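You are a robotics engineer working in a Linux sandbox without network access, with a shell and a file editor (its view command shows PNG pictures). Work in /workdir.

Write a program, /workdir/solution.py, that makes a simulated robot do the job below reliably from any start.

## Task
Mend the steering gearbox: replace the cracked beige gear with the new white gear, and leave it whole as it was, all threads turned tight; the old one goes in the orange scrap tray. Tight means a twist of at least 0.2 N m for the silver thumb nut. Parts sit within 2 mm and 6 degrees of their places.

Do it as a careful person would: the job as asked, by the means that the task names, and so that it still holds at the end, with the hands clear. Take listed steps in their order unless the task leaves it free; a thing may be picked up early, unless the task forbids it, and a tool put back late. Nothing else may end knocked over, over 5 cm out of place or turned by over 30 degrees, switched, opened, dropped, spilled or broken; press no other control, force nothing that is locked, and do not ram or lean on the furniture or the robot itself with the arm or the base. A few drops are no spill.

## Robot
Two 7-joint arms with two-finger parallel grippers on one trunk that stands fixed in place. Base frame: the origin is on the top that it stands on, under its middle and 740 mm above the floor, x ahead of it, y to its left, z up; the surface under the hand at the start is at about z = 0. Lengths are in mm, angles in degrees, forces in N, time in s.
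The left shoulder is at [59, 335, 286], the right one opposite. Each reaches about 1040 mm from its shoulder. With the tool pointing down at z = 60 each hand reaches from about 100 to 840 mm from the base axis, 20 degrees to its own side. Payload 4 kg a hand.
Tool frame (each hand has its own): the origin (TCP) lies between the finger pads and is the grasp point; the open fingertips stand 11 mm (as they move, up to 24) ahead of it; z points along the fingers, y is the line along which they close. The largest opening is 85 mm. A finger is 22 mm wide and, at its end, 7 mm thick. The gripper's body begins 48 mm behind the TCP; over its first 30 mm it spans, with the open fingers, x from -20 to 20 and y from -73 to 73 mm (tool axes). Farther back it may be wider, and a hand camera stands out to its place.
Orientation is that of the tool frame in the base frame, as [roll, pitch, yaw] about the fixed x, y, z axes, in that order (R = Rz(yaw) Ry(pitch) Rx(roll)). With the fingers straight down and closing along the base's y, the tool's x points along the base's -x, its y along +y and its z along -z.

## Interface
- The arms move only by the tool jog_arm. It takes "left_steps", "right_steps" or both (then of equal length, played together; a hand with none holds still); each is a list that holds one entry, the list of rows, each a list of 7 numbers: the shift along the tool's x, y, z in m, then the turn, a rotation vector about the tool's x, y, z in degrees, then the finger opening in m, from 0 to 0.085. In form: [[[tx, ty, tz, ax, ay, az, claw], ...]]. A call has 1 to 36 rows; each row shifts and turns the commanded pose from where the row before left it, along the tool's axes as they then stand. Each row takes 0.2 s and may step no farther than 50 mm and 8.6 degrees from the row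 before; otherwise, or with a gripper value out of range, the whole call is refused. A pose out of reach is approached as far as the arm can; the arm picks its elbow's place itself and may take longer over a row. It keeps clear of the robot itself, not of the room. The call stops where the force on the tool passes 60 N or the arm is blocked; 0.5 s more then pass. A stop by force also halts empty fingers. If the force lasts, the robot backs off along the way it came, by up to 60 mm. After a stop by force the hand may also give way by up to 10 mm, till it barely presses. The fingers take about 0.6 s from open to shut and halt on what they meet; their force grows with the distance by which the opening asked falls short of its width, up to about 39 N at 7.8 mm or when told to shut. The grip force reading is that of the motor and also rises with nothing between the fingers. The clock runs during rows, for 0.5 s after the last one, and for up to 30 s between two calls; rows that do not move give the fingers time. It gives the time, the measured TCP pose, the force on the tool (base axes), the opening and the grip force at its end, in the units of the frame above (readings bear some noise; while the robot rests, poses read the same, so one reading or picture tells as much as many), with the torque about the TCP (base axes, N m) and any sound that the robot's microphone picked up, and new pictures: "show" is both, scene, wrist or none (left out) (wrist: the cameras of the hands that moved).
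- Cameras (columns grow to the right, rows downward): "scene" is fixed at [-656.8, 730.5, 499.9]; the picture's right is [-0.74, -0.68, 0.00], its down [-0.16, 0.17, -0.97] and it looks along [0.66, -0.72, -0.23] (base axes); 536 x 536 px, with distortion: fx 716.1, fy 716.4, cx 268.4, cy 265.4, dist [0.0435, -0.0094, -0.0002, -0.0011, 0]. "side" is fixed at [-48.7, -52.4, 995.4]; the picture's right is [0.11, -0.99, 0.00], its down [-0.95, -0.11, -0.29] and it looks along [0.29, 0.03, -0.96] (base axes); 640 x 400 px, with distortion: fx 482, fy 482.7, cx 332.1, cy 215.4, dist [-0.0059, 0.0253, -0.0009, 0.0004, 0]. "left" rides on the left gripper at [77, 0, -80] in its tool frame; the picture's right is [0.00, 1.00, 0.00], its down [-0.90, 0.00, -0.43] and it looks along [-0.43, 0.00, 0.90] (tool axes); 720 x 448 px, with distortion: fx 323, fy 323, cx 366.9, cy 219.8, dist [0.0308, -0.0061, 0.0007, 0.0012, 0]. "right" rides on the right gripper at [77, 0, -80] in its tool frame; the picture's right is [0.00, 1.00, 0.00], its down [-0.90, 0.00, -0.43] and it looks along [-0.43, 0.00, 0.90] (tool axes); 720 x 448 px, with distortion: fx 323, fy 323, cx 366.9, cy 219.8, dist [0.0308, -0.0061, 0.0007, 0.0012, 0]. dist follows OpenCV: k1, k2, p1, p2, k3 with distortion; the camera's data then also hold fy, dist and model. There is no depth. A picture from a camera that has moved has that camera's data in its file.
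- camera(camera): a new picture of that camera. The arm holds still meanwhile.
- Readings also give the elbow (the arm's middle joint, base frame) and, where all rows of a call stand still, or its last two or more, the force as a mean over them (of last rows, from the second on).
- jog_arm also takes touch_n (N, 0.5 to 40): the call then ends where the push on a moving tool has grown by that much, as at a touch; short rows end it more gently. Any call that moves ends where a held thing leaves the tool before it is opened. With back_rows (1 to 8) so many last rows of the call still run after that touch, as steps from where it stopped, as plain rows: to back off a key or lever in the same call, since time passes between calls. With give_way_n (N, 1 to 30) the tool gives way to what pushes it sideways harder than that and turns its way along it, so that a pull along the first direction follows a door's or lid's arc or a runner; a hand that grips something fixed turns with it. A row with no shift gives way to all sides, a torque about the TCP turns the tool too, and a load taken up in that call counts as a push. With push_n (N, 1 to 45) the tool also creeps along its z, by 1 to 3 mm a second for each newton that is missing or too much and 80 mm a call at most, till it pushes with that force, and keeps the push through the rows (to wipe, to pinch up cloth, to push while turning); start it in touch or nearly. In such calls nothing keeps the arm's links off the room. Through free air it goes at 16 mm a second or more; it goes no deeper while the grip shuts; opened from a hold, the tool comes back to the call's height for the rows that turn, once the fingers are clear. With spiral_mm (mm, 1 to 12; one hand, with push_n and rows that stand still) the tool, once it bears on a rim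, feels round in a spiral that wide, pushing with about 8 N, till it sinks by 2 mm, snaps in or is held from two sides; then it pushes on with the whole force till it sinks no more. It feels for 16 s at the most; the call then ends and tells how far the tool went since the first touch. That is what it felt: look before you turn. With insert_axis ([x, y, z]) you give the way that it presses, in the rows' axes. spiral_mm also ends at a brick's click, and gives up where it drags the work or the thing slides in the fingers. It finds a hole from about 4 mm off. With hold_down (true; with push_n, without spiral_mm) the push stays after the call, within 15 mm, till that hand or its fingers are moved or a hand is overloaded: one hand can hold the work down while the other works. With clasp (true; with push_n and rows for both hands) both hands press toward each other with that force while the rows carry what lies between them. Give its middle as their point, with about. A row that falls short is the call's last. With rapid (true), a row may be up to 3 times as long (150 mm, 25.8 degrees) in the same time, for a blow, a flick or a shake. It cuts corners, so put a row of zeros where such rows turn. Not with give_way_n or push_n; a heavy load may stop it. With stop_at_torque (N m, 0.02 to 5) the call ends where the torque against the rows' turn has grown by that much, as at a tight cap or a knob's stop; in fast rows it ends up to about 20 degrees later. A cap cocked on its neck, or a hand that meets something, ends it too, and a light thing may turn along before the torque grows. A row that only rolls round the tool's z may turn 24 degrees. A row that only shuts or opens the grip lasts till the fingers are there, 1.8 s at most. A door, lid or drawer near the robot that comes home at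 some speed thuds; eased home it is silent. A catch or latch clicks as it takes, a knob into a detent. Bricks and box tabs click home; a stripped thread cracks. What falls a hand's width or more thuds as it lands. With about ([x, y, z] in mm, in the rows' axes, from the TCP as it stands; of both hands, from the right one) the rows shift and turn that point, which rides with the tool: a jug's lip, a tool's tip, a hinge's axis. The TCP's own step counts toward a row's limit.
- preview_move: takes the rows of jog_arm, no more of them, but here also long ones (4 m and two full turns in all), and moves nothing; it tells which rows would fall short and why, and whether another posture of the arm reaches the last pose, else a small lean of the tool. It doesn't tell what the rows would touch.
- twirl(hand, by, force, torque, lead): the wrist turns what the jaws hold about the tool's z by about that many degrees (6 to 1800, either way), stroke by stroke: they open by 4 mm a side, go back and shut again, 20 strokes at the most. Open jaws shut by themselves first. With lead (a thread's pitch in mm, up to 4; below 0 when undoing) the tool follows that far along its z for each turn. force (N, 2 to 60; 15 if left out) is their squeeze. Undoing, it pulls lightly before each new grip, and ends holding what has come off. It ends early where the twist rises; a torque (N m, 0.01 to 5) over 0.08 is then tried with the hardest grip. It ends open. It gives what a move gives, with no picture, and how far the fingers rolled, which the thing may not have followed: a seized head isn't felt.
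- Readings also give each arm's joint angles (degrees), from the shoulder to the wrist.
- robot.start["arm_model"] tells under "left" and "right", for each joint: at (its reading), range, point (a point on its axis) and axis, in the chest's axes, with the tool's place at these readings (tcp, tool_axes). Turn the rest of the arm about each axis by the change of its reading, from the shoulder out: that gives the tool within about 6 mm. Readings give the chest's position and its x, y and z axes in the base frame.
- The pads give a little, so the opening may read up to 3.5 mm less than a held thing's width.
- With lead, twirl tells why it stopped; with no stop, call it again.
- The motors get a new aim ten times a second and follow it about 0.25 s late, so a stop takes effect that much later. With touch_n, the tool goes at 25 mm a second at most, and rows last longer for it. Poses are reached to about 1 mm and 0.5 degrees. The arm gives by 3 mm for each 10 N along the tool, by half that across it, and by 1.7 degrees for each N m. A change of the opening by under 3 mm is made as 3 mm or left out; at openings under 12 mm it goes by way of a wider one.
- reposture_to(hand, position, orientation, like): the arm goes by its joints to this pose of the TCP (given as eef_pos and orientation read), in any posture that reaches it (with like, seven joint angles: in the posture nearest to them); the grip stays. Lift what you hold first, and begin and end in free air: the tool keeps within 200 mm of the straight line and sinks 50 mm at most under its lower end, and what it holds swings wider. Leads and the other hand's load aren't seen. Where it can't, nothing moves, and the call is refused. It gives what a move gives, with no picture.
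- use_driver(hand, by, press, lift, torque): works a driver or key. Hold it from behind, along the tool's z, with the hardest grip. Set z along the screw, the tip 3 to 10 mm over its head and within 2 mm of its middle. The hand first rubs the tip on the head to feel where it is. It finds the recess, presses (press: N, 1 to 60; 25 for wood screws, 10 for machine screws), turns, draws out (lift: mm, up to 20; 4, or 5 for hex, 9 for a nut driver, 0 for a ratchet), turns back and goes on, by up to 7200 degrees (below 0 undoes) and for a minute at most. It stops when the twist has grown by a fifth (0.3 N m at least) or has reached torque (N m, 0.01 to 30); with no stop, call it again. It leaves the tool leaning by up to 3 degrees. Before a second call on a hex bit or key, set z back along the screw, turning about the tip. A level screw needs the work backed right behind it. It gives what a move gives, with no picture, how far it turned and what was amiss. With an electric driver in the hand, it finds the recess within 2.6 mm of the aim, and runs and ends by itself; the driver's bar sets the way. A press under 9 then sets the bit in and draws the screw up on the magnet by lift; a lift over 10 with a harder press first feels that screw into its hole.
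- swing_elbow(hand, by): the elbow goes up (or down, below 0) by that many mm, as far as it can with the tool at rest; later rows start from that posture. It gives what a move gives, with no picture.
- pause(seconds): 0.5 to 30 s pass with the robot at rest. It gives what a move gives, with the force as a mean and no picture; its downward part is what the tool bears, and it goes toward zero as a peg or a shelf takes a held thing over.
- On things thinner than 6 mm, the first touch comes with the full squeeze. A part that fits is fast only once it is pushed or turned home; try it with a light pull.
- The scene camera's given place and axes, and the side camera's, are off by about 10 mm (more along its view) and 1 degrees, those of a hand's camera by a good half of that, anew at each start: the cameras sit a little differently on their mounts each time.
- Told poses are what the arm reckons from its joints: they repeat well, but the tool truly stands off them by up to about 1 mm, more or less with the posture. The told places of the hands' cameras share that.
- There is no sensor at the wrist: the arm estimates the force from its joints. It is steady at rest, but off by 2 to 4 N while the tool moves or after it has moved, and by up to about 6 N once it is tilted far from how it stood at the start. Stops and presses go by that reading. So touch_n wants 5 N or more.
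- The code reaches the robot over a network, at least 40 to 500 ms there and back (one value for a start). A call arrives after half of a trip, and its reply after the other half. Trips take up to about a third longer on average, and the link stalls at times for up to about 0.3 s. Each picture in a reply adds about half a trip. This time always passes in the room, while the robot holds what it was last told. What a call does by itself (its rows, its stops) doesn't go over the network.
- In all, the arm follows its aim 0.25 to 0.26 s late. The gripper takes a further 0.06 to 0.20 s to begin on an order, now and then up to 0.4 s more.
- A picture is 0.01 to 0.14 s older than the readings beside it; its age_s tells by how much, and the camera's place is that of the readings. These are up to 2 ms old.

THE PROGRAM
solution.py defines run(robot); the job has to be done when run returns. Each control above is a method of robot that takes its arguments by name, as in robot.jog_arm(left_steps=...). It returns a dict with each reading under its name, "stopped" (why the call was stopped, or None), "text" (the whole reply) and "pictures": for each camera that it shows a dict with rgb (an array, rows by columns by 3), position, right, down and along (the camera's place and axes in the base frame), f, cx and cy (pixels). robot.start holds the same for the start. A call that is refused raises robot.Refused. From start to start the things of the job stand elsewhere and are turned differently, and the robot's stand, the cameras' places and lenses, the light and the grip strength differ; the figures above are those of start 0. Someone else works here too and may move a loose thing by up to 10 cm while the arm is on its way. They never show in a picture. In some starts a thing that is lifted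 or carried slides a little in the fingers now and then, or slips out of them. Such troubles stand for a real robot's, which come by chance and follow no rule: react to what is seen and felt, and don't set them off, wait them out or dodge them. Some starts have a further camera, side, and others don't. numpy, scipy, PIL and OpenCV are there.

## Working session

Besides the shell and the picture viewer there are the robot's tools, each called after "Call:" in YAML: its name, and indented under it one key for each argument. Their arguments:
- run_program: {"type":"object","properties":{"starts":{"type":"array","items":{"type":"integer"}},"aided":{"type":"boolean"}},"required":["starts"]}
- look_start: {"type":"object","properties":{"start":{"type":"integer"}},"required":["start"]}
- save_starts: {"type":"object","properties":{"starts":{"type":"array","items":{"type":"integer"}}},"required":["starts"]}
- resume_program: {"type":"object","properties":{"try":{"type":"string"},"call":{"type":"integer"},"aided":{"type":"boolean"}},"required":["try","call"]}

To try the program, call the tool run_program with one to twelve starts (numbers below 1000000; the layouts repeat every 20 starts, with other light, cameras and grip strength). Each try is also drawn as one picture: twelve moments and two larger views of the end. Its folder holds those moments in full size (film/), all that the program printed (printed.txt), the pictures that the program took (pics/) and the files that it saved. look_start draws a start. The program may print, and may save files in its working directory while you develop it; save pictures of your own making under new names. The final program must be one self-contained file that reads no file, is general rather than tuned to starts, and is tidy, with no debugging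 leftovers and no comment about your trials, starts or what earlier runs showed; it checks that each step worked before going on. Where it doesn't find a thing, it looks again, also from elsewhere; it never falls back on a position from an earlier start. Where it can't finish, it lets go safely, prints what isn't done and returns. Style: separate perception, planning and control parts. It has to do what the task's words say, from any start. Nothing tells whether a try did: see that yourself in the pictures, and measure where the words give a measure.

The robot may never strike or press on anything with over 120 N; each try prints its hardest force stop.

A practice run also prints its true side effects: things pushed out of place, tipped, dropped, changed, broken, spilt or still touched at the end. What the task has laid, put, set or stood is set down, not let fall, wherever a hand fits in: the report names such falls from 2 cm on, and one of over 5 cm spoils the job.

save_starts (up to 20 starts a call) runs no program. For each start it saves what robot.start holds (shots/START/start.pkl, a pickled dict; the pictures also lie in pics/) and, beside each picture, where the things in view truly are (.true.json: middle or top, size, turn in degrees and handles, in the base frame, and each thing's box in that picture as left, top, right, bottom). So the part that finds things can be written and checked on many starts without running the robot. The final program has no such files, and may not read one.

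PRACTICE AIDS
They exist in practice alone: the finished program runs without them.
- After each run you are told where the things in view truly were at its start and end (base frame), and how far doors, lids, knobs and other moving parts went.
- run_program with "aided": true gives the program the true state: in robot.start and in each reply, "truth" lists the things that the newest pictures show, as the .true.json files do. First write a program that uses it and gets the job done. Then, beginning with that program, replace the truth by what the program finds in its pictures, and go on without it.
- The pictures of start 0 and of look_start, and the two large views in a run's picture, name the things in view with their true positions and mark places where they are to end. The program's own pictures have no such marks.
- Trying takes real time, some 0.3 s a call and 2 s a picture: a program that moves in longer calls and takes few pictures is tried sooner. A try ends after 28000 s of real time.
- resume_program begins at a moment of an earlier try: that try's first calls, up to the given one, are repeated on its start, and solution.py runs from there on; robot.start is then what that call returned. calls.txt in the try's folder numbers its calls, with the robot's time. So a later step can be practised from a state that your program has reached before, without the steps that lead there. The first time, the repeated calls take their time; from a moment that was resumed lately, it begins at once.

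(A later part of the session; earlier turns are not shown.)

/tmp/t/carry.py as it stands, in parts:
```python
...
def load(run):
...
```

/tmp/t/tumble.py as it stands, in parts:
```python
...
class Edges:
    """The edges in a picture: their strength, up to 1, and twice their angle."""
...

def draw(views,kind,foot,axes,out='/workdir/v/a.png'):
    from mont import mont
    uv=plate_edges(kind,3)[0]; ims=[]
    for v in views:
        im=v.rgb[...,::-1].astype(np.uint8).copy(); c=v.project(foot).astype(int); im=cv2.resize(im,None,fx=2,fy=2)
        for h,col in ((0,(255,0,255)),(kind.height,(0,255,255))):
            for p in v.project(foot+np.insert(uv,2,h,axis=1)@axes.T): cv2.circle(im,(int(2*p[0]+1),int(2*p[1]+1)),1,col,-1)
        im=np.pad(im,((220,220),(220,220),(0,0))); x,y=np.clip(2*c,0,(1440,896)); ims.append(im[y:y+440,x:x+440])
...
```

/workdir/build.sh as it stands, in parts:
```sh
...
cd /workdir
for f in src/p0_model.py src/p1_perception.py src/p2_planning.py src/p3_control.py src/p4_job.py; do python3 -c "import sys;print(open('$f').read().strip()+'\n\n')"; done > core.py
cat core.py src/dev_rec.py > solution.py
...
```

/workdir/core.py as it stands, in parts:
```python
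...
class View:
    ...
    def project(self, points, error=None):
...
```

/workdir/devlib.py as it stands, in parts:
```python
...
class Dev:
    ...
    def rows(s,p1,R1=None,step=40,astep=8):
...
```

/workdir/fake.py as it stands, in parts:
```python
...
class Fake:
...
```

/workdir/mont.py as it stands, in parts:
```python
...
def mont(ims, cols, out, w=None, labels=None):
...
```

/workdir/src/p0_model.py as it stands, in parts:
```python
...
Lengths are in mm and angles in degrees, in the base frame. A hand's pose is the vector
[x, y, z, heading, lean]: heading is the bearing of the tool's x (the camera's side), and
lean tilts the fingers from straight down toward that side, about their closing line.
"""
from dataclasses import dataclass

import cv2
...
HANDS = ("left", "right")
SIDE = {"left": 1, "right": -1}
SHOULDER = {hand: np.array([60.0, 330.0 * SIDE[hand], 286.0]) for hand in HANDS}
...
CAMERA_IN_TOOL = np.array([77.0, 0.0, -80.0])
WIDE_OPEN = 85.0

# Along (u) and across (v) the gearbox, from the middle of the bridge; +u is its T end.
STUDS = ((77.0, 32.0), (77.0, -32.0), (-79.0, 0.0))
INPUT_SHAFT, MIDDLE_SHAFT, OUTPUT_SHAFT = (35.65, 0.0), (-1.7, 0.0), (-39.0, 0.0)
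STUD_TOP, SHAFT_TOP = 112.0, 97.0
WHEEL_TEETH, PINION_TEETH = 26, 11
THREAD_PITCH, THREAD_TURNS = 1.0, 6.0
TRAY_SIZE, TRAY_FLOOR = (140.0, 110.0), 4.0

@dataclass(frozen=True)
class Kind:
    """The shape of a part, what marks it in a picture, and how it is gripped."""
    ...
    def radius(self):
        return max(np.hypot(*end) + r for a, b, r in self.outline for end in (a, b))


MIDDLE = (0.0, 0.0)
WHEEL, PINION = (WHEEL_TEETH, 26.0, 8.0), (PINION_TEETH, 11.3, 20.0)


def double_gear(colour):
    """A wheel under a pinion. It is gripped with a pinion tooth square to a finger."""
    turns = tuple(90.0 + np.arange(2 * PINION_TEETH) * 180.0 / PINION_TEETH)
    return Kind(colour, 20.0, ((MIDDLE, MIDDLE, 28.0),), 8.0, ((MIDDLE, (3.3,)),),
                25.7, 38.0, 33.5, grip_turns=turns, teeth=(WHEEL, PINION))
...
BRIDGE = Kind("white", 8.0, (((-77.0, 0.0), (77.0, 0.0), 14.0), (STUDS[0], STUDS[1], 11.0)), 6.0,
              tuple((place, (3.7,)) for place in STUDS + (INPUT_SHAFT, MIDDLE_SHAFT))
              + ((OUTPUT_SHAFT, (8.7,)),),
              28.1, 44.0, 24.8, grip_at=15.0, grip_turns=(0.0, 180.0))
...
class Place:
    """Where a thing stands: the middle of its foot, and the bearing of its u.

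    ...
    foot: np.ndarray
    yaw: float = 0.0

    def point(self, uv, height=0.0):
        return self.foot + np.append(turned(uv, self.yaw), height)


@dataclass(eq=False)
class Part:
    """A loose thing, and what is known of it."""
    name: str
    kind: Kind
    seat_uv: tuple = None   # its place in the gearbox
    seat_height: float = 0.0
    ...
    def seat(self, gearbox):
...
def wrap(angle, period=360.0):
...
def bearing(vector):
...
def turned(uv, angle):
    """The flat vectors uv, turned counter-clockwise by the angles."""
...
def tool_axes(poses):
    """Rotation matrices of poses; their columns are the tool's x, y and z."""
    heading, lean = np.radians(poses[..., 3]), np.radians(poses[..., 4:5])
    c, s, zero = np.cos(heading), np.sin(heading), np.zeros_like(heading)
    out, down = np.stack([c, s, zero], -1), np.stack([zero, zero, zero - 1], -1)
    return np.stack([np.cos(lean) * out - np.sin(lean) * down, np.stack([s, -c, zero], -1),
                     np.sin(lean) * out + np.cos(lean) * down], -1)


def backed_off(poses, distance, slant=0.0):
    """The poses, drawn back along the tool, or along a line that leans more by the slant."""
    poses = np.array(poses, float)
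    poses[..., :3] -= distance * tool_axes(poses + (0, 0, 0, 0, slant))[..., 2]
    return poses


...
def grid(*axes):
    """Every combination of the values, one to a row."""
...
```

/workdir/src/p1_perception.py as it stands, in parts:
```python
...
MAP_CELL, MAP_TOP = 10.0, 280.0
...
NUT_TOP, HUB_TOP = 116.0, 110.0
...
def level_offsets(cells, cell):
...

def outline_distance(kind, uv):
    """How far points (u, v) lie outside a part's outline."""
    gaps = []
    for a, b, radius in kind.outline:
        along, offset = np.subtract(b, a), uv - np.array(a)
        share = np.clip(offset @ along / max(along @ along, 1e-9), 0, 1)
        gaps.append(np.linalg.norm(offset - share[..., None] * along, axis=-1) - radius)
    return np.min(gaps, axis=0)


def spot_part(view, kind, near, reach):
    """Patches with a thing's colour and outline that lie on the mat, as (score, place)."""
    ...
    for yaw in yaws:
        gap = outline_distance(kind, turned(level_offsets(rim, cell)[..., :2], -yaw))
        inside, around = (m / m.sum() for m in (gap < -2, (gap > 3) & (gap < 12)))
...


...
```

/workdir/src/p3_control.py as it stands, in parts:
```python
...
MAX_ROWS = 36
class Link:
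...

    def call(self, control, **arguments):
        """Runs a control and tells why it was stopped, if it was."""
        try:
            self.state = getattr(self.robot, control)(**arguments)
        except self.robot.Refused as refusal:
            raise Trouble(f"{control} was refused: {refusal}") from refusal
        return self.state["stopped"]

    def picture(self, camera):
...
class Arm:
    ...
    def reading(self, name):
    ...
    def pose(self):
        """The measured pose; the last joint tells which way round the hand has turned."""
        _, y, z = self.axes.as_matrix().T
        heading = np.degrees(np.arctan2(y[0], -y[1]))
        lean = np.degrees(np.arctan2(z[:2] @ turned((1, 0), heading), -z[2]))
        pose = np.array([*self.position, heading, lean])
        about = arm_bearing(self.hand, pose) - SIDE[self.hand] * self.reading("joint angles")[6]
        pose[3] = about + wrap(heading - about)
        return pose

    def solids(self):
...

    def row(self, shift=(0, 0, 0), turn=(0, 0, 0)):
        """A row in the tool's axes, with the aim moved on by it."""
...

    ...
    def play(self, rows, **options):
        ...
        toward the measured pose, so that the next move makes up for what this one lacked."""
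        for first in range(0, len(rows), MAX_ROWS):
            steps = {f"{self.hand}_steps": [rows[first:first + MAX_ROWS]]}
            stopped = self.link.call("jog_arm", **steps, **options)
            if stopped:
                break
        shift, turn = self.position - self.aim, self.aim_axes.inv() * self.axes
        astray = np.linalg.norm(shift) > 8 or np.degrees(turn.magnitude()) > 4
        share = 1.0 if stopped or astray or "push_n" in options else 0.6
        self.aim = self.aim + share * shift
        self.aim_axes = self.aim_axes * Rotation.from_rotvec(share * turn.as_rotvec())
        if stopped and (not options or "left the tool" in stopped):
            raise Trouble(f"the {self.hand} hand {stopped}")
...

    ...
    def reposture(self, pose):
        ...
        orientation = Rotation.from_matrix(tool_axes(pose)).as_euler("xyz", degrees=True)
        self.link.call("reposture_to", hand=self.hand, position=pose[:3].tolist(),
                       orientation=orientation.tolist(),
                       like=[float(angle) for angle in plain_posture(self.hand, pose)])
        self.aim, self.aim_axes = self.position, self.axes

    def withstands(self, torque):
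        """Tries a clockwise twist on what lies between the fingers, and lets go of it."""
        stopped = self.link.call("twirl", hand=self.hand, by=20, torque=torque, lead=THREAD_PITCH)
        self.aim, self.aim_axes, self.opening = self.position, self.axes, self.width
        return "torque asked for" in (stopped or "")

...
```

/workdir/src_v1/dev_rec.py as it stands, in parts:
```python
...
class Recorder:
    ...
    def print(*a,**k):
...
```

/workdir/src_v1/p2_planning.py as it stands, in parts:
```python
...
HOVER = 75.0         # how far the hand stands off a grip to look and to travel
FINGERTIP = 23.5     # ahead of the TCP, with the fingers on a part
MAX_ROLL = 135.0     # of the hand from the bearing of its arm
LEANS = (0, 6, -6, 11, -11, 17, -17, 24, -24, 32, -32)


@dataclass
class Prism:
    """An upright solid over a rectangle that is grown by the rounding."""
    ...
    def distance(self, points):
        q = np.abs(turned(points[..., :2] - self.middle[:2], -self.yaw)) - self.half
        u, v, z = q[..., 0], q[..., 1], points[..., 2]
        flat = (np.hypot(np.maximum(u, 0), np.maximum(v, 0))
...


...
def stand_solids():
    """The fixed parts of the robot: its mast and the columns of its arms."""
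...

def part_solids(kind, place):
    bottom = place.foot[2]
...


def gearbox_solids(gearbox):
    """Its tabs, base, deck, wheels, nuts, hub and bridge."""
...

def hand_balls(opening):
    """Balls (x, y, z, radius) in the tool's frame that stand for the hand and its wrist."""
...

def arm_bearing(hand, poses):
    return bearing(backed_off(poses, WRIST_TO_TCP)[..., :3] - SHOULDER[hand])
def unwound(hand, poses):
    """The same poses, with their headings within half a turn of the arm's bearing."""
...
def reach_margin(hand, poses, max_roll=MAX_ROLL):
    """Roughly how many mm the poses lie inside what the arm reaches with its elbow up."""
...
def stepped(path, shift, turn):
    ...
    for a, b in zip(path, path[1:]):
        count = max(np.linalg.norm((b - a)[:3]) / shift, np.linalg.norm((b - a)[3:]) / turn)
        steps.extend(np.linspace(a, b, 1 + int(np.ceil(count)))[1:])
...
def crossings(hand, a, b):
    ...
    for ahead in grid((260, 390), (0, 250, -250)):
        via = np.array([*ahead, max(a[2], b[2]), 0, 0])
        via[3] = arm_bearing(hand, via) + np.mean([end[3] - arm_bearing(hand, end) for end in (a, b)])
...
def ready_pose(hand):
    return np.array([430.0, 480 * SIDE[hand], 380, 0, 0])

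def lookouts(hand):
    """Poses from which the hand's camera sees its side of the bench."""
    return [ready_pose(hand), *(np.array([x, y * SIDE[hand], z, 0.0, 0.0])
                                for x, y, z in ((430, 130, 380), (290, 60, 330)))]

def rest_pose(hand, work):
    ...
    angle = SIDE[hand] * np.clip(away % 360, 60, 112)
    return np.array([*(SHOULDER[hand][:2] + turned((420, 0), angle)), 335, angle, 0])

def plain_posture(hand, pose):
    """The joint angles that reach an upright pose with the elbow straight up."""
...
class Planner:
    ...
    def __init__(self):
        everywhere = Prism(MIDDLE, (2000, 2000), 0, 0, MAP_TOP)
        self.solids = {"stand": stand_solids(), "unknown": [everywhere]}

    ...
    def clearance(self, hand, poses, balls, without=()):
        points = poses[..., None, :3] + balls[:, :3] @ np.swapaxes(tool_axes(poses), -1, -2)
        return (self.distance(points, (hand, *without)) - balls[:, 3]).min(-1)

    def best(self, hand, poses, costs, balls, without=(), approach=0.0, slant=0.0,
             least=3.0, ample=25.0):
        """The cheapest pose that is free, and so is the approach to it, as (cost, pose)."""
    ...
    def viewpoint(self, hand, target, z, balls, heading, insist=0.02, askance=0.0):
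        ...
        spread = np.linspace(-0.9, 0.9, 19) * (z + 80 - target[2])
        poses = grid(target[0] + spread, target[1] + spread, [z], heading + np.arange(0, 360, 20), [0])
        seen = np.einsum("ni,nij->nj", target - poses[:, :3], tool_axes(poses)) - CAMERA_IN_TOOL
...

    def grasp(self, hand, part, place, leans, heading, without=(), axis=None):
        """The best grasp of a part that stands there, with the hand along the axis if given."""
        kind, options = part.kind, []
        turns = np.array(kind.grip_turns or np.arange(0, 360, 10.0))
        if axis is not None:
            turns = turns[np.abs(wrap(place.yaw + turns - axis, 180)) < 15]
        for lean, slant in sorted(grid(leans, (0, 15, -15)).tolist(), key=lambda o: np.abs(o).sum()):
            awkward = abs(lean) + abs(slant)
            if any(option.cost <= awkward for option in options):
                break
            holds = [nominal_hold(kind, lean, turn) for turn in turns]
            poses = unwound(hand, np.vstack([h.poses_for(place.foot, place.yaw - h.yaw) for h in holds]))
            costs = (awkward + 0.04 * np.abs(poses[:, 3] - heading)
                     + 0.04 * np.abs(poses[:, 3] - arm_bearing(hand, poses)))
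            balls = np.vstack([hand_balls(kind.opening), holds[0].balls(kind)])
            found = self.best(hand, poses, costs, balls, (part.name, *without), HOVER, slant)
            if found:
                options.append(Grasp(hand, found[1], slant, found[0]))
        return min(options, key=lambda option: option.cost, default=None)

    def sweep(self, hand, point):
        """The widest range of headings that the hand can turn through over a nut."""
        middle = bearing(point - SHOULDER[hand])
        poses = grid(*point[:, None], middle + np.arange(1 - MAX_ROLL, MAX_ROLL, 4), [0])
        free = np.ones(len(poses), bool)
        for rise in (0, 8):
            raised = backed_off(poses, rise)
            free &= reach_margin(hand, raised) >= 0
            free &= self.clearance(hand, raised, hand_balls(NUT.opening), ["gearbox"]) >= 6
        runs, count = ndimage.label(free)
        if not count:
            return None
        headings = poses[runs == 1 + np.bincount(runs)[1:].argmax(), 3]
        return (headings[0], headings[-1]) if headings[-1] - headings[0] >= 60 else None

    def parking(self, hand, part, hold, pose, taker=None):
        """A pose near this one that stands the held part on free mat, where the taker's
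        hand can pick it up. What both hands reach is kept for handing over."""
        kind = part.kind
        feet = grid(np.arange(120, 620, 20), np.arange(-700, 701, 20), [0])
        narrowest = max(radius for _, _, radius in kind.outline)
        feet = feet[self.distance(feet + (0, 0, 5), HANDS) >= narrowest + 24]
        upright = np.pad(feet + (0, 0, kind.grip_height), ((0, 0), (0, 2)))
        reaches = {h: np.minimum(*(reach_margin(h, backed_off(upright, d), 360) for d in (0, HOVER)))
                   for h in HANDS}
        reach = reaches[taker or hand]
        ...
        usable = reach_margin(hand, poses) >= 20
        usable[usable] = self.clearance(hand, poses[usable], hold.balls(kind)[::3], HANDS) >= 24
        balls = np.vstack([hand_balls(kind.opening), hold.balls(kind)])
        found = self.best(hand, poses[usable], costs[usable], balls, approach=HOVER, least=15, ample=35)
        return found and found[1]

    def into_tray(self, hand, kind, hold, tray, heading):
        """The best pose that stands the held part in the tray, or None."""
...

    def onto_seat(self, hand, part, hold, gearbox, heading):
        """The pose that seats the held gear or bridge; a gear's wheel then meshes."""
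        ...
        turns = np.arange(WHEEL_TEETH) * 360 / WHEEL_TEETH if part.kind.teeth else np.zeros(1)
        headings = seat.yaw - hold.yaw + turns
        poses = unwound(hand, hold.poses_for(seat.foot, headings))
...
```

```bash
cd /workdir && python3 - <<'EOF'
from fake import Fake
import numpy as np
for n in range(20):
    T={t['name']:t for t in Fake(n).truth}
    f=lambda k:(np.round(T[k]['centre'][:2]).astype(int).tolist(),round(T[k]['yaw'])) if k in T else None
    print(n,f('silver bridge plate'),'new',f('new white gear'),'tray',f('orange scrap tray'),'leaf',f('gearbox leaflet'))
print(T['gearbox leaflet']); print(list(T))
EOF
```

```text
0 ([200, -15], -90) new ([186, 266], 3) tray ([200, -290], -90) leaf ([451, -83], -82)
1 ([300, 285], -90) new ([174, 288], -167) tray ([300, 10], -90) leaf ([544, 190], -95)
2 ([300, 185], -90) new ([178, 372], 85) tray ([287, 7], 157) leaf ([602, 79], -76)
3 ([150, 135], -90) new ([256, 215], -92) tray ([150, -140], -90) leaf ([471, 113], -90)
4 ([300, -315], -90) new ([185, -172], -178) tray ([300, -590], -90) leaf ([516, -208], -84)
5 ([300, 285], -90) new ([287, 561], 166) tray ([300, 10], -90) leaf ([519, 357], -103)
6 ([150, 85], -90) new ([246, 119], 60) tray ([150, -190], -90) leaf ([461, 39], -74)
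7 ([200, -15], -90) new ([173, 184], 11) tray ([200, -290], -90) leaf ([495, -93], -105)
8 ([150, 135], -90) new ([281, 64], -45) tray ([150, -140], -90) leaf ([474, 59], -84)
9 ([200, -15], -90) new ([93, 14], 3) tray ([200, -290], -90) leaf ([458, 87], -72)
10 ([300, 285], -90) new ([222, 540], -149) tray ([300, 10], -90) leaf ([513, 306], -102)
11 ([150, 35], -90) new ([-2, 232], -89) tray ([116, -136], -31) leaf ([421, 120], -94)
12 ([200, -15], -90) new ([297, 134], -81) tray ([200, -290], -90) leaf ([509, 58], -106)
13 ([150, 135], -90) new ([16, 150], -150) tray ([150, -140], -90) leaf ([469, 122], -103)
14 ([200, -15], -90) new ([128, 220], 129) tray ([200, -290], -90) leaf ([441, 62], -72)
15 ([200, -15], -90) new ([229, 273], -126) tray ([200, -290], -90) leaf ([484, 3], -88)
16 ([200, -15], -90) new ([94, 158], 11) tray ([200, -290], -90) leaf ([498, 125], -84)
17 ([200, -15], -90) new ([247, 185], 88) tray ([200, -290], -90) leaf ([471, -108], -77)
18 ([300, -315], -90) new ([264, -81], 173) tray ([300, -590], -90) leaf ([580, -326], -108)
19 ([200, -15], -90) new ([301, 5], -12) tray None leaf ([460, -1], -87)
{'name': 'gearbox leaflet', 'centre': [460.0, -1.0, 133.0], 'size': [420.0, 193.0, 265.0], 'yaw': -87.0, 'tilt': 0, 'foot_top_z': [0.0, 265.0], 'box': [-4, -12, 650, 196]}
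['new white gear', 'blue middle gear', 'red output gear', 'silver bridge plate', 'silver thumb nut', 'cracked beige gear', 'scrap', 'gearbox leaflet', 'blue filament spool', 'motor pinion']
```

```bash
cd /tmp/t && cat > t3.py <<'EOF'
from t2 import *
from mont import mont
V,foot,yaw=pickle.load(open('v2.pkl','rb'))
pal=np.array([[60,140,60],[255,255,255],[120,180,210],[255,80,0],[0,0,255],[0,140,255],[0,0,0]],np.uint8)
ims=[]
for v in [V[i] for i in (0,2,3,4)]:
    c=v.project(np.array([340,220,60.])).astype(int); e=Edges(v)
    for im in (v.rgb[...,::-1].astype(np.uint8),pal[v.labels],np.repeat((255*np.hypot(*np.moveaxis(e.field,-1,0)))[...,None],3,-1).astype(np.uint8)):
        im=np.pad(im,((120,120),(120,120),(0,0))); ims.append(im[c[1]:c[1]+240,c[0]:c[0]+240].copy())
mont(ims,6,'/workdir/v/a.png',280)
EOF
python3 t3.py
```

```text
(no output)
```

View /workdir/v/a.png

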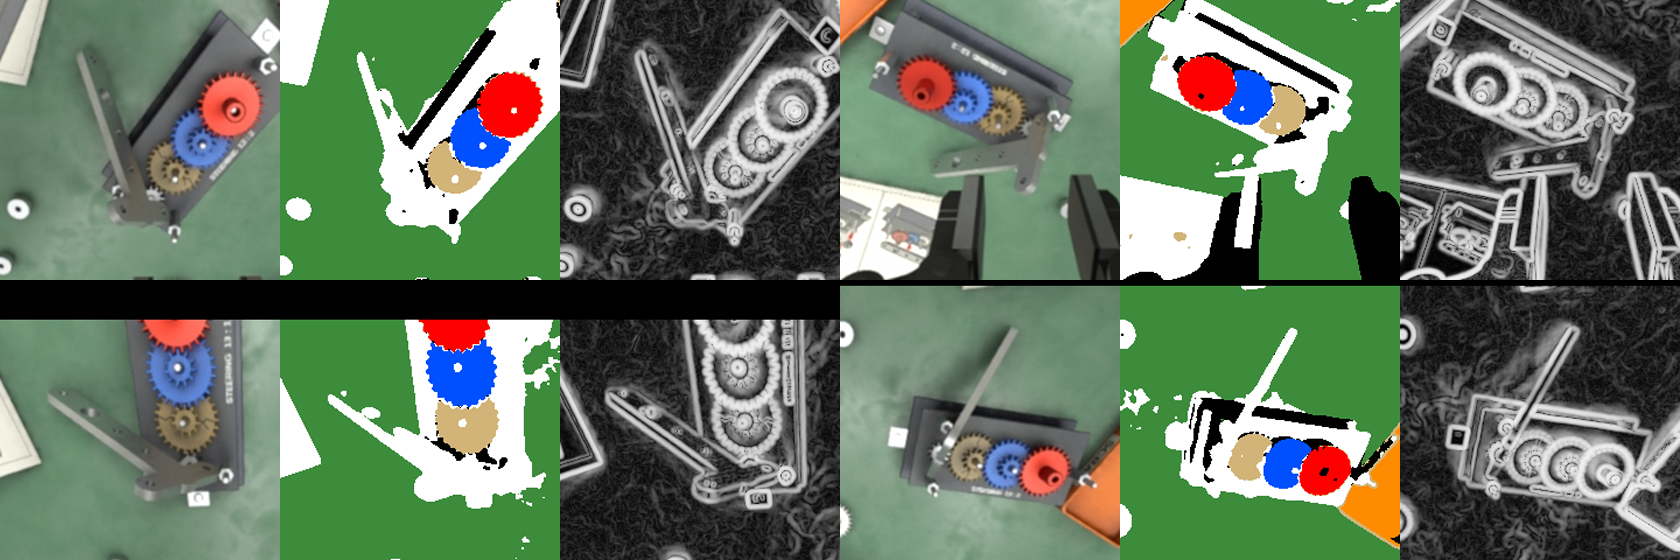

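```bash
cd /workdir && rm -rf src_v2 && cp -r src src_v2 && python3 - <<'EOF'
import re
def edit(path, pairs):
    s=open(path).read()
    for a,b in pairs:
        assert s.count(a)==1,(path,s.count(a),a)
        s=s.replace(a,b)
    open(path,'w').write(s)

edit('src/p0_model.py',[
('''[x, y, z, heading, lean]: heading is the bearing of the tool's x (the camera's side), and
lean tilts the fingers from straight down toward that side, about their closing line.
"""
from dataclasses import dataclass
''','''[x, y, z, heading, lean, tip]: heading is the bearing of the tool's x (the camera's side),
lean tilts the fingers from straight down toward that side, about their closing line, and
tip then tilts them about the tool's x.
"""
import itertools
from dataclasses import dataclass, replace
'''),
('''WIDE_OPEN = 85.0
''','''WIDE_OPEN = 85.0
UP, TWIST, LEAN = np.eye(6)[2:5]     # unit changes of a pose
'''),
('''INPUT_SHAFT, MIDDLE_SHAFT, OUTPUT_SHAFT = (35.65, 0.0), (-1.7, 0.0), (-39.0, 0.0)
''','''MOTOR_SHAFT, INPUT_SHAFT = (73.0, 0.0), (35.65, 0.0)
MIDDLE_SHAFT, OUTPUT_SHAFT = (-1.7, 0.0), (-39.0, 0.0)
'''),
('''        return max(np.hypot(*end) + r for a, b, r in self.outline for end in (a, b))
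''','''        return max(np.hypot(*end) + r for a, b, r in self.outline for end in (a, b))

    def distance(self, uv):
        """How far points (u, v) lie outside the outline."""
        gaps = []
        for a, b, radius in self.outline:
            along, offset = np.subtract(b, a), uv - np.array(a)
            share = np.clip(offset @ along / max(along @ along, 1e-9), 0, 1)
            gaps.append(np.linalg.norm(offset - share[..., None] * along, axis=-1) - radius)
        return np.min(gaps, axis=0)
'''),
('''    yaw: float = 0.0

    def point(self, uv, height=0.0):
        return self.foot + np.append(turned(uv, self.yaw), height)
''','''    yaw: float = 0.0
    tumbled: np.ndarray = None  # its axes, where it does not stand upright

    @property
    def axes(self):
        if self.tumbled is None:
            return Rotation.from_euler("z", self.yaw, degrees=True).as_matrix()
        return self.tumbled

    def point(self, uv, height=0.0):
        return self.foot + self.axes @ (*uv, height)
'''),
('''    heading, lean = np.radians(poses[..., 3]), np.radians(poses[..., 4:5])
    c, s, zero = np.cos(heading), np.sin(heading), np.zeros_like(heading)
    out, down = np.stack([c, s, zero], -1), np.stack([zero, zero, zero - 1], -1)
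    return np.stack([np.cos(lean) * out - np.sin(lean) * down, np.stack([s, -c, zero], -1),
                     np.sin(lean) * out + np.cos(lean) * down], -1)
''','''    heading, lean, tip = np.radians(poses[..., 3]), *np.radians([poses[..., 4:5], poses[..., 5:6]])
    c, s, zero = np.cos(heading), np.sin(heading), np.zeros_like(heading)
    out, across, down = np.stack([c, s, zero], -1), np.stack([s, -c, zero], -1), np.array([0, 0, -1])
    ahead = np.sin(lean) * out + np.cos(lean) * down
    return np.stack([np.cos(lean) * out - np.sin(lean) * down,
                     np.cos(tip) * across + np.sin(tip) * ahead,
                     np.cos(tip) * ahead - np.sin(tip) * across], -1)


def pose_of(position, axes):
    """The poses with these positions and tool axes."""
    lean, tip = np.arcsin(np.clip(axes[..., 2, 0], -1, 1)), np.arctan2(-axes[..., 2, 1], -axes[..., 2, 2])
    angles = np.stack([bearing(axes[..., 0]), np.degrees(lean), np.degrees(tip)], -1)
    return np.concatenate([position, angles], -1)


def upright(point, heading):
    return np.array([*point, heading, 0.0, 0.0])
'''),
('poses + (0, 0, 0, 0, slant)','poses + slant * LEAN'),
])

edit('src/p1_perception.py',[
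('''def outline_distance(kind, uv):
    """How far points (u, v) lie outside a part's outline."""
    gaps = []
    for a, b, radius in kind.outline:
        along, offset = np.subtract(b, a), uv - np.array(a)
        share = np.clip(offset @ along / max(along @ along, 1e-9), 0, 1)
        gaps.append(np.linalg.norm(offset - share[..., None] * along, axis=-1) - radius)
    return np.min(gaps, axis=0)


''',''),
('outline_distance(kind, turned(level_offsets(rim, cell)[..., :2], -yaw))','kind.distance(turned(level_offsets(rim, cell)[..., :2], -yaw))'),
])

edit('src/p3_control.py',[
('''        _, y, z = self.axes.as_matrix().T
        heading = np.degrees(np.arctan2(y[0], -y[1]))
        lean = np.degrees(np.arctan2(z[:2] @ turned((1, 0), heading), -z[2]))
        pose = np.array([*self.position, heading, lean])
        about = arm_bearing(self.hand, pose) - SIDE[self.hand] * self.reading("joint angles")[6]
        pose[3] = about + wrap(heading - about)
        return pose
''','''        pose = pose_of(self.position, self.axes.as_matrix())
        about = arm_bearing(self.hand, pose) - SIDE[self.hand] * self.reading("joint angles")[6]
        pose[3] = about + wrap(pose[3] - about)
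        return pose
'''),
('''        for first in range(0, len(rows), MAX_ROWS):
            steps = {f"{self.hand}_steps": [rows[first:first + MAX_ROWS]]}
            stopped = self.link.call("jog_arm", **steps, **options)
            if stopped:
                break
        shift, turn = self.position - self.aim, self.aim_axes.inv() * self.axes
        astray = np.linalg.norm(shift) > 8 or np.degrees(turn.magnitude()) > 4
        share = 1.0 if stopped or astray or "push_n" in options else 0.6
        self.aim = self.aim + share * shift
        self.aim_axes = self.aim_axes * Rotation.from_rotvec(share * turn.as_rotvec())
''','''        aim, aim_axes = self.aim, self.aim_axes
        for first in range(0, len(rows), MAX_ROWS):
            stopped = self.call("jog_arm", **{f"{self.hand}_steps": [rows[first:first + MAX_ROWS]]}, **options)
            if stopped:
                break
        shift, turn = aim - self.position, (self.axes.inv() * aim_axes).as_rotvec(degrees=True)
        astray = np.linalg.norm(shift) > 8 or np.linalg.norm(turn) > 4
        if not (stopped or astray or "push_n" in options):
            self.aim = self.position + 0.4 * shift
            self.aim_axes = self.axes * Rotation.from_rotvec(0.4 * turn, degrees=True)
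'''),
('''    def row(self, shift=(0, 0, 0), turn=(0, 0, 0)):''','''    def call(self, control, **arguments):
        """Runs a control, and takes the pose where it leaves the hand as the aim."""
        try:
            return self.link.call(control, **arguments)
        finally:
            self.aim, self.aim_axes = self.position, self.axes

    def row(self, shift=(0, 0, 0), turn=(0, 0, 0)):'''),
('''        self.link.call("reposture_to", hand=self.hand, position=pose[:3].tolist(),
                       orientation=orientation.tolist(),
                       like=[float(angle) for angle in plain_posture(self.hand, pose)])
        self.aim, self.aim_axes = self.position, self.axes
''','''        self.call("reposture_to", hand=self.hand, position=pose[:3].tolist(), orientation=orientation.tolist(),
                  like=[float(angle) for angle in plain_posture(self.hand, pose)])
'''),
('''        stopped = self.link.call("twirl", hand=self.hand, by=20, torque=torque, lead=THREAD_PITCH)
        self.aim, self.aim_axes, self.opening = self.position, self.axes, self.width
''','''        stopped = self.call("twirl", hand=self.hand, by=20, torque=torque, lead=THREAD_PITCH)
        self.opening = self.width
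'''),
])
EOF
python3 - <<'EOF'
s=open('/workdir/src/p2_planning.py').read()
def sub(a,b,new):
    global s
    i=s.index(a); j=s.index(b,i)
    s=s[:i]+new+s[j:]
def rep(a,b):
    global s
    assert s.count(a)==1,(s.count(a),a)
    s=s.replace(a,b)
rep('''LEANS = (0, 6, -6, 11, -11, 17, -17, 24, -24, 32, -32)

''','''BENCH_DEPTH = 580.0  # ahead of the robot; farther back the bench has a rail
PLAY = 16.0          # of the open fingers round a tumbled part
LEANS = (0, 6, -6, 11, -11, 17, -17, 24, -24, 32, -32)


def box_distance(a, b):
    """The distance from a corner, given those from its two faces; below zero inside."""
    return np.hypot(np.maximum(a, 0), np.maximum(b, 0)) + np.minimum(np.maximum(a, b), 0)

''')
sub('''        u, v, z = q[..., 0]''','''@dataclass
class Rod''','''        flat, z = box_distance(q[..., 0], q[..., 1]) - self.rounding, points[..., 2]
        return box_distance(flat, np.maximum(self.bottom - z, z - self.top))


@dataclass
class Shape:
    """A part at a place, upright or tumbled."""
    kind: Kind
    place: Place

    def distance(self, points):
        own, half = (points - self.place.foot) @ self.place.axes, self.kind.height / 2
        return box_distance(self.kind.distance(own[..., :2]), np.abs(own[..., 2] - half) - half)


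''')
sub('def part_solids','def hand_balls','''def gearbox_solids(gearbox, closed=True):
    """Its tabs, base and deck, and what stands on that; if closed, also the bridge and nuts."""
    blocks = ((122, 12), 8), ((102, 51), 10), ((96, 43), 54)
    columns = [(MOTOR_SHAFT, 13, 66), (INPUT_SHAFT, 28, 64), (MIDDLE_SHAFT, 28, 74),
               (OUTPUT_SHAFT, 28, 84), (OUTPUT_SHAFT, 8, HUB_TOP)]
    if closed:
        columns += [(stud, 13, NUT_TOP) for stud in STUDS]
    else:
        columns += [(INPUT_SHAFT, 13, 76), (MIDDLE_SHAFT, 13, 86),
                    *((shaft, 3, SHAFT_TOP) for shaft in (INPUT_SHAFT, MIDDLE_SHAFT)),
                    *((stud, *size) for stud in STUDS for size in ((7, 92), (3, STUD_TOP)))]
    return [*(Prism(gearbox.foot, half, 0, 0, top, gearbox.yaw) for half, top in blocks),
            *(Prism(gearbox.point(uv), (0, 0), radius, 0, top) for uv, radius, top in columns),
            *[Shape(BRIDGE, Place(gearbox.point(MIDDLE, 92), gearbox.yaw))] * closed]


''')
sub('''@dataclass
class Hold''','def arm_bearing','''def carried(poses, balls):
    """Where the middles of balls in the tool's frame are at these poses."""
    return poses[..., None, :3] + balls[:, :3] @ np.swapaxes(tool_axes(poses), -1, -2)


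def lowest_point(poses, balls):
    return (carried(poses, balls)[..., 2] - balls[:, 3]).min(-1)


@dataclass
class Hold:
    """How a part hangs in a hand, and how the hand sets it down."""
    kind: Kind
    foot: np.ndarray        # in the tool's frame
    axes: np.ndarray        # of the part, in the tool's frame
    opening: float          # that lets it go
    attitude: tuple         # lean and tip of the hand that sets it down
    sure: bool = True       # the part was upright when it was gripped

    @staticmethod
    def of(kind, place, pose, opening):
        back = tool_axes(pose).T
        return Hold(kind, back @ (place.foot - pose[:3]), back @ place.axes, opening,
                    tuple(pose[4:]), place.tumbled is None)

    @property
    def is_plain(self):
        return self.sure and not any(self.attitude)

    @property
    def part_balls(self):
        balls = part_balls(self.kind)
        balls[:, :3] = self.foot + balls[:, :3] @ self.axes.T
        return balls

    @property
    def balls(self):
        return np.vstack([hand_balls(self.opening), self.part_balls])

    def place_at(self, pose):
        axes = tool_axes(pose)
        return Place(pose[:3] + axes @ self.foot, bearing(axes @ self.axes[:, 0]))

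    def poses_for(self, feet, headings):
        """Poses with these headings that stand the part on these points."""
        level = np.array([0, 0, 0, 0, *self.attitude], float)
        poses = level + np.outer(headings, TWIST)
        poses[:, :2] = (feet - tool_axes(poses) @ self.foot)[:, :2]
        poses[:, 2] = feet[..., 2] - min(lowest_point(level, self.part_balls),
                                         lowest_point(level, hand_balls(self.opening)) + 0.5)
        return poses

    def laid_flat(self):
        """The same hold, with the attitude that lets the part's middle down lowest."""
        def height(hold):
            pose = hold.poses_for(np.zeros(3), 0)[0]
            return carried(pose, hold.part_balls)[:, 2].mean() + 0.1 * np.hypot(*hold.attitude)

        angles = np.arange(-36, 37, 4)
        return min((replace(self, attitude=tuple(pair)) for pair in grid(angles, angles)), key=height)


@dataclass
class Grasp:
    hand: str
    pose: np.ndarray
    opening: float          # of the fingers on their way
    width: float            # between them once they are shut
    slant: float = 0.0      # of their way
    cost: float = 0.0

    def before(self, distance):
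        return backed_off(self.pose, distance, self.slant)

    def refitted(self, kind, place):
        """The same grasp of the part where it now stands, with the least change of heading."""
        changes = wrap(place.yaw + np.array(kind.grip_turns) - self.pose[3]) if kind.grip_turns else [0]
        heading = self.pose[3] + min(changes, key=abs)
        return replace(self, pose=grip_poses(kind, place, [heading], self.pose[4])[0])


def grip_poses(kind, place, headings, lean):
    """Poses that grip an upright part. A leaning pad has a low corner, which stays as high
    as a level pad's edge and comes near the part's middle."""
    touch = np.array([-np.clip(0.3 * lean, -6, 6), 0, FINGERTIP])
    height = kind.grip_height - FINGERTIP + (11 - abs(touch[0])) * abs(np.sin(np.radians(lean)))
    poses = grid(*place.point((kind.grip_at, 0), height)[:, None], headings, [lean], [0])
    poses[:, :3] -= tool_axes(poses) @ touch
    return poses


def pinches(kind, place):
    """Ways to pinch a plate however it lies, across a stroke of its outline or by its faces,
    as (width, poses, costs)."""
    for a, b, radius in kind.outline:
        along = np.subtract(b, a)
        middles = np.array([place.point(uv, kind.height / 2)
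                            for uv in np.linspace(a, b, 1 + int(np.hypot(*along) / 12))])
        levers = np.linalg.norm((middles - place.point((kind.grip_at, 0)))[:, :2], axis=-1)
        across = np.append(turned(along / np.hypot(*along), 90), 0)
        for width, line, depths, bother in ((2 * radius, across, (2.7, 6, 11), 0),
                                            (kind.height, (0, 0, 1), (-4, 1, 6), 10)):
            number, sign, swing, depth = grid(range(len(middles)), (1, -1), np.arange(-36, 37, 12), depths).T
            y = np.outer(sign, place.axes @ line)
            down = y * y[:, 2:] - (0, 0, 1) + 1e-6
            z = Rotation.from_rotvec(y * swing[:, None], degrees=True).apply(
                down / np.linalg.norm(down, axis=-1, keepdims=True))
            poses = pose_of(middles[number.astype(int)] + z * (depth - FINGERTIP)[:, None],
                            np.stack([np.cross(y, z), y, z], -1))
            slope = np.degrees(np.arccos(np.clip(-z[:, 2], -1, 1)))
            fit = (slope < 50) & (lowest_point(poses, hand_balls(width)) > -0.5)
            costs = bother + 0.15 * levers[number.astype(int)] + 0.3 * slope + 0.7 * (depths[-1] - depth)
            yield width, poses[fit], costs[fit]


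def hover_over(foot):
    """How far a part is raised off a place to be carried: clear of the studs, if it is that high."""
    return min(HOVER, STUD_TOP + 25 - foot[2])


''')
rep("np.linalg.norm((b - a)[3:]) / turn","np.abs((b - a)[3:]).sum() / turn")
rep("via = np.array([*ahead, max(a[2], b[2]), 0, 0])","via = upright((*ahead, max(a[2], b[2])), 0)")
rep("return np.array([430.0, 480 * SIDE[hand], 380, 0, 0])","return upright((430, 480 * SIDE[hand], 380), 0)")
rep('''    return [ready_pose(hand), *(np.array([x, y * SIDE[hand], z, 0.0, 0.0])
                                for x, y, z in ((430, 130, 380), (290, 60, 330)))]''','''    return [ready_pose(hand), upright((430, 130 * SIDE[hand], 380), 0), upright((290, 60 * SIDE[hand], 330), 0)]''')
rep("return np.array([*(SHOULDER[hand][:2] + turned((420, 0), angle)), 335, angle, 0])","return upright((*(SHOULDER[hand][:2] + turned((420, 0), angle)), 335), angle)")
rep('''        self.solids = {"stand": stand_solids(), "unknown": [everywhere]}''','''        rail = Prism((BENCH_DEPTH + 500, 0), (500, 2000), 0, MAP_TOP, 2000)
        self.solids = {"stand": stand_solids(), "rail": [rail], "unknown": [everywhere]}''')
rep('''        points = poses[..., None, :3] + balls[:, :3] @ np.swapaxes(tool_axes(poses), -1, -2)
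        return (self.distance(points, (hand, *without)) - balls[:, 3]).min(-1)''','''        return (self.distance(carried(poses, balls), (hand, *without)) - balls[:, 3]).min(-1)''')
rep("heading + np.arange(0, 360, 20), [0])","heading + np.arange(0, 360, 20), [0], [0])")
rep("MAX_ROLL, 4), [0])","MAX_ROLL, 4), [0], [0])")
sub('    def grasp(self','    def sweep','''    def grasp(self, hand, part, place, leans, heading, without=(), axis=None):
        """The best grasp of a part that stands there, with the hand along the axis if given."""
        kind, options = part.kind, []
        headings = place.yaw + np.array(kind.grip_turns or np.arange(0, 360, 10.0))
        if axis is not None:
            headings = headings[np.abs(wrap(headings - axis, 180)) < 15]
        for lean, slant in sorted(grid(leans, (0, 15, -15)).tolist(), key=lambda o: np.abs(o).sum()):
            awkward = abs(lean) + abs(slant)
            if any(option.cost <= awkward for option in options):
                break
            every = unwound(hand, grip_poses(kind, place, headings, lean))
            for poses in [every] if kind.is_round else every[:, None]:
                costs = (awkward + 0.04 * np.abs(poses[:, 3] - heading)
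                         + 0.04 * np.abs(poses[:, 3] - arm_bearing(hand, poses)))
                balls = Hold.of(kind, place, poses[0], kind.opening).balls
                found = self.best(hand, poses, costs, balls, (part.name, *without), HOVER, slant)
                if found:
                    options.append(Grasp(hand, found[1], kind.opening, kind.width, slant, found[0]))
        return min(options, key=lambda option: option.cost, default=None)

    def pinch(self, hand, part, failed):
        """The best grasp of a plate however it lies, unlike the poses that have failed."""
        options = []
        for width, poses, costs in pinches(part.kind, part.place):
            costs += 0.04 * np.abs(wrap(poses[:, 3] - arm_bearing(hand, poses)))
            for pose in failed:
                costs += 0.6 * np.maximum(0, 40 - np.linalg.norm(poses[:, :3] - pose[:3], axis=-1))
            found = self.best(hand, poses, costs, hand_balls(width + PLAY), approach=HOVER, least=1.5, ample=8)
            if found:
                options.append(Grasp(hand, found[1], width + PLAY, width, cost=found[0]))
        return min(options, key=lambda option: option.cost, default=None)

''')
rep('''        upright = np.pad(feet + (0, 0, kind.grip_height), ((0, 0), (0, 2)))
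        reaches = {h: np.minimum(*(reach_margin(h, backed_off(upright, d), 360) for d in (0, HOVER)))
                   for h in HANDS}''','''        grips = np.pad(feet + (0, 0, kind.grip_height), ((0, 0), (0, 3)))
        reaches = {h: np.minimum(*(reach_margin(h, backed_off(grips, d), 360) for d in (0, HOVER)))
                   for h in HANDS}''')
rep("def parking(self, hand, part, hold, pose, taker=None):","def parking(self, hand, hold, pose, taker=None):")
rep('''        kind = part.kind
        feet = grid(np''','''        kind = hold.kind
        feet = grid(np''')
rep('''hold.balls(kind)[::3], HANDS) >= 24
        balls = np.vstack([hand_balls(kind.opening), hold.balls(kind)])
        found = self.best(hand, poses[usable], costs[usable], balls, approach=HOVER, least=15, ample=35)''','''hold.part_balls[::3], HANDS) >= 24
        found = self.best(hand, poses[usable], costs[usable], hold.balls, approach=HOVER, least=15, ample=35)''')
sub('    def into_tray','    def onto_seat','''    def into_tray(self, hand, hold, tray, heading):
        """The best pose that stands the held part in the tray, if need be a little tilted; or None."""
        slack = np.divide(TRAY_SIZE, 2) - hold.kind.radius - 14
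        spots = grid(*(np.linspace(-s, s, 5) for s in slack), np.arange(0, 360, 15))
        feet = np.array([tray.point(uv, TRAY_FLOOR) for uv in spots[:, :2]])
        options = []
        for tilt in (0, 7, -7, 14, -14):
            if any(cost <= 2 * abs(tilt) for cost, _ in options):
                break
            tilted = replace(hold, attitude=(hold.attitude[0] + tilt, 0))
            poses = unwound(hand, tilted.poses_for(feet, spots[:, 2]))
            costs = 0.4 * np.hypot(spots[:, 0], spots[:, 1]) + 2 * abs(tilt) + 0.04 * np.abs(poses[:, 3] - heading)
            options += filter(None, [self.best(hand, poses, costs, hold.balls, ["tray"], HOVER)])
        return min(options, key=lambda option: option[0], default=(0, None))[1]

''')
rep("headings = seat.yaw - hold.yaw + turns","headings = seat.yaw - hold.place_at(upright((0, 0, 0), 0)).yaw + turns")
open('/workdir/src/p2_planning.py','w').write(s)
EOF
```

```text
(no output)
```

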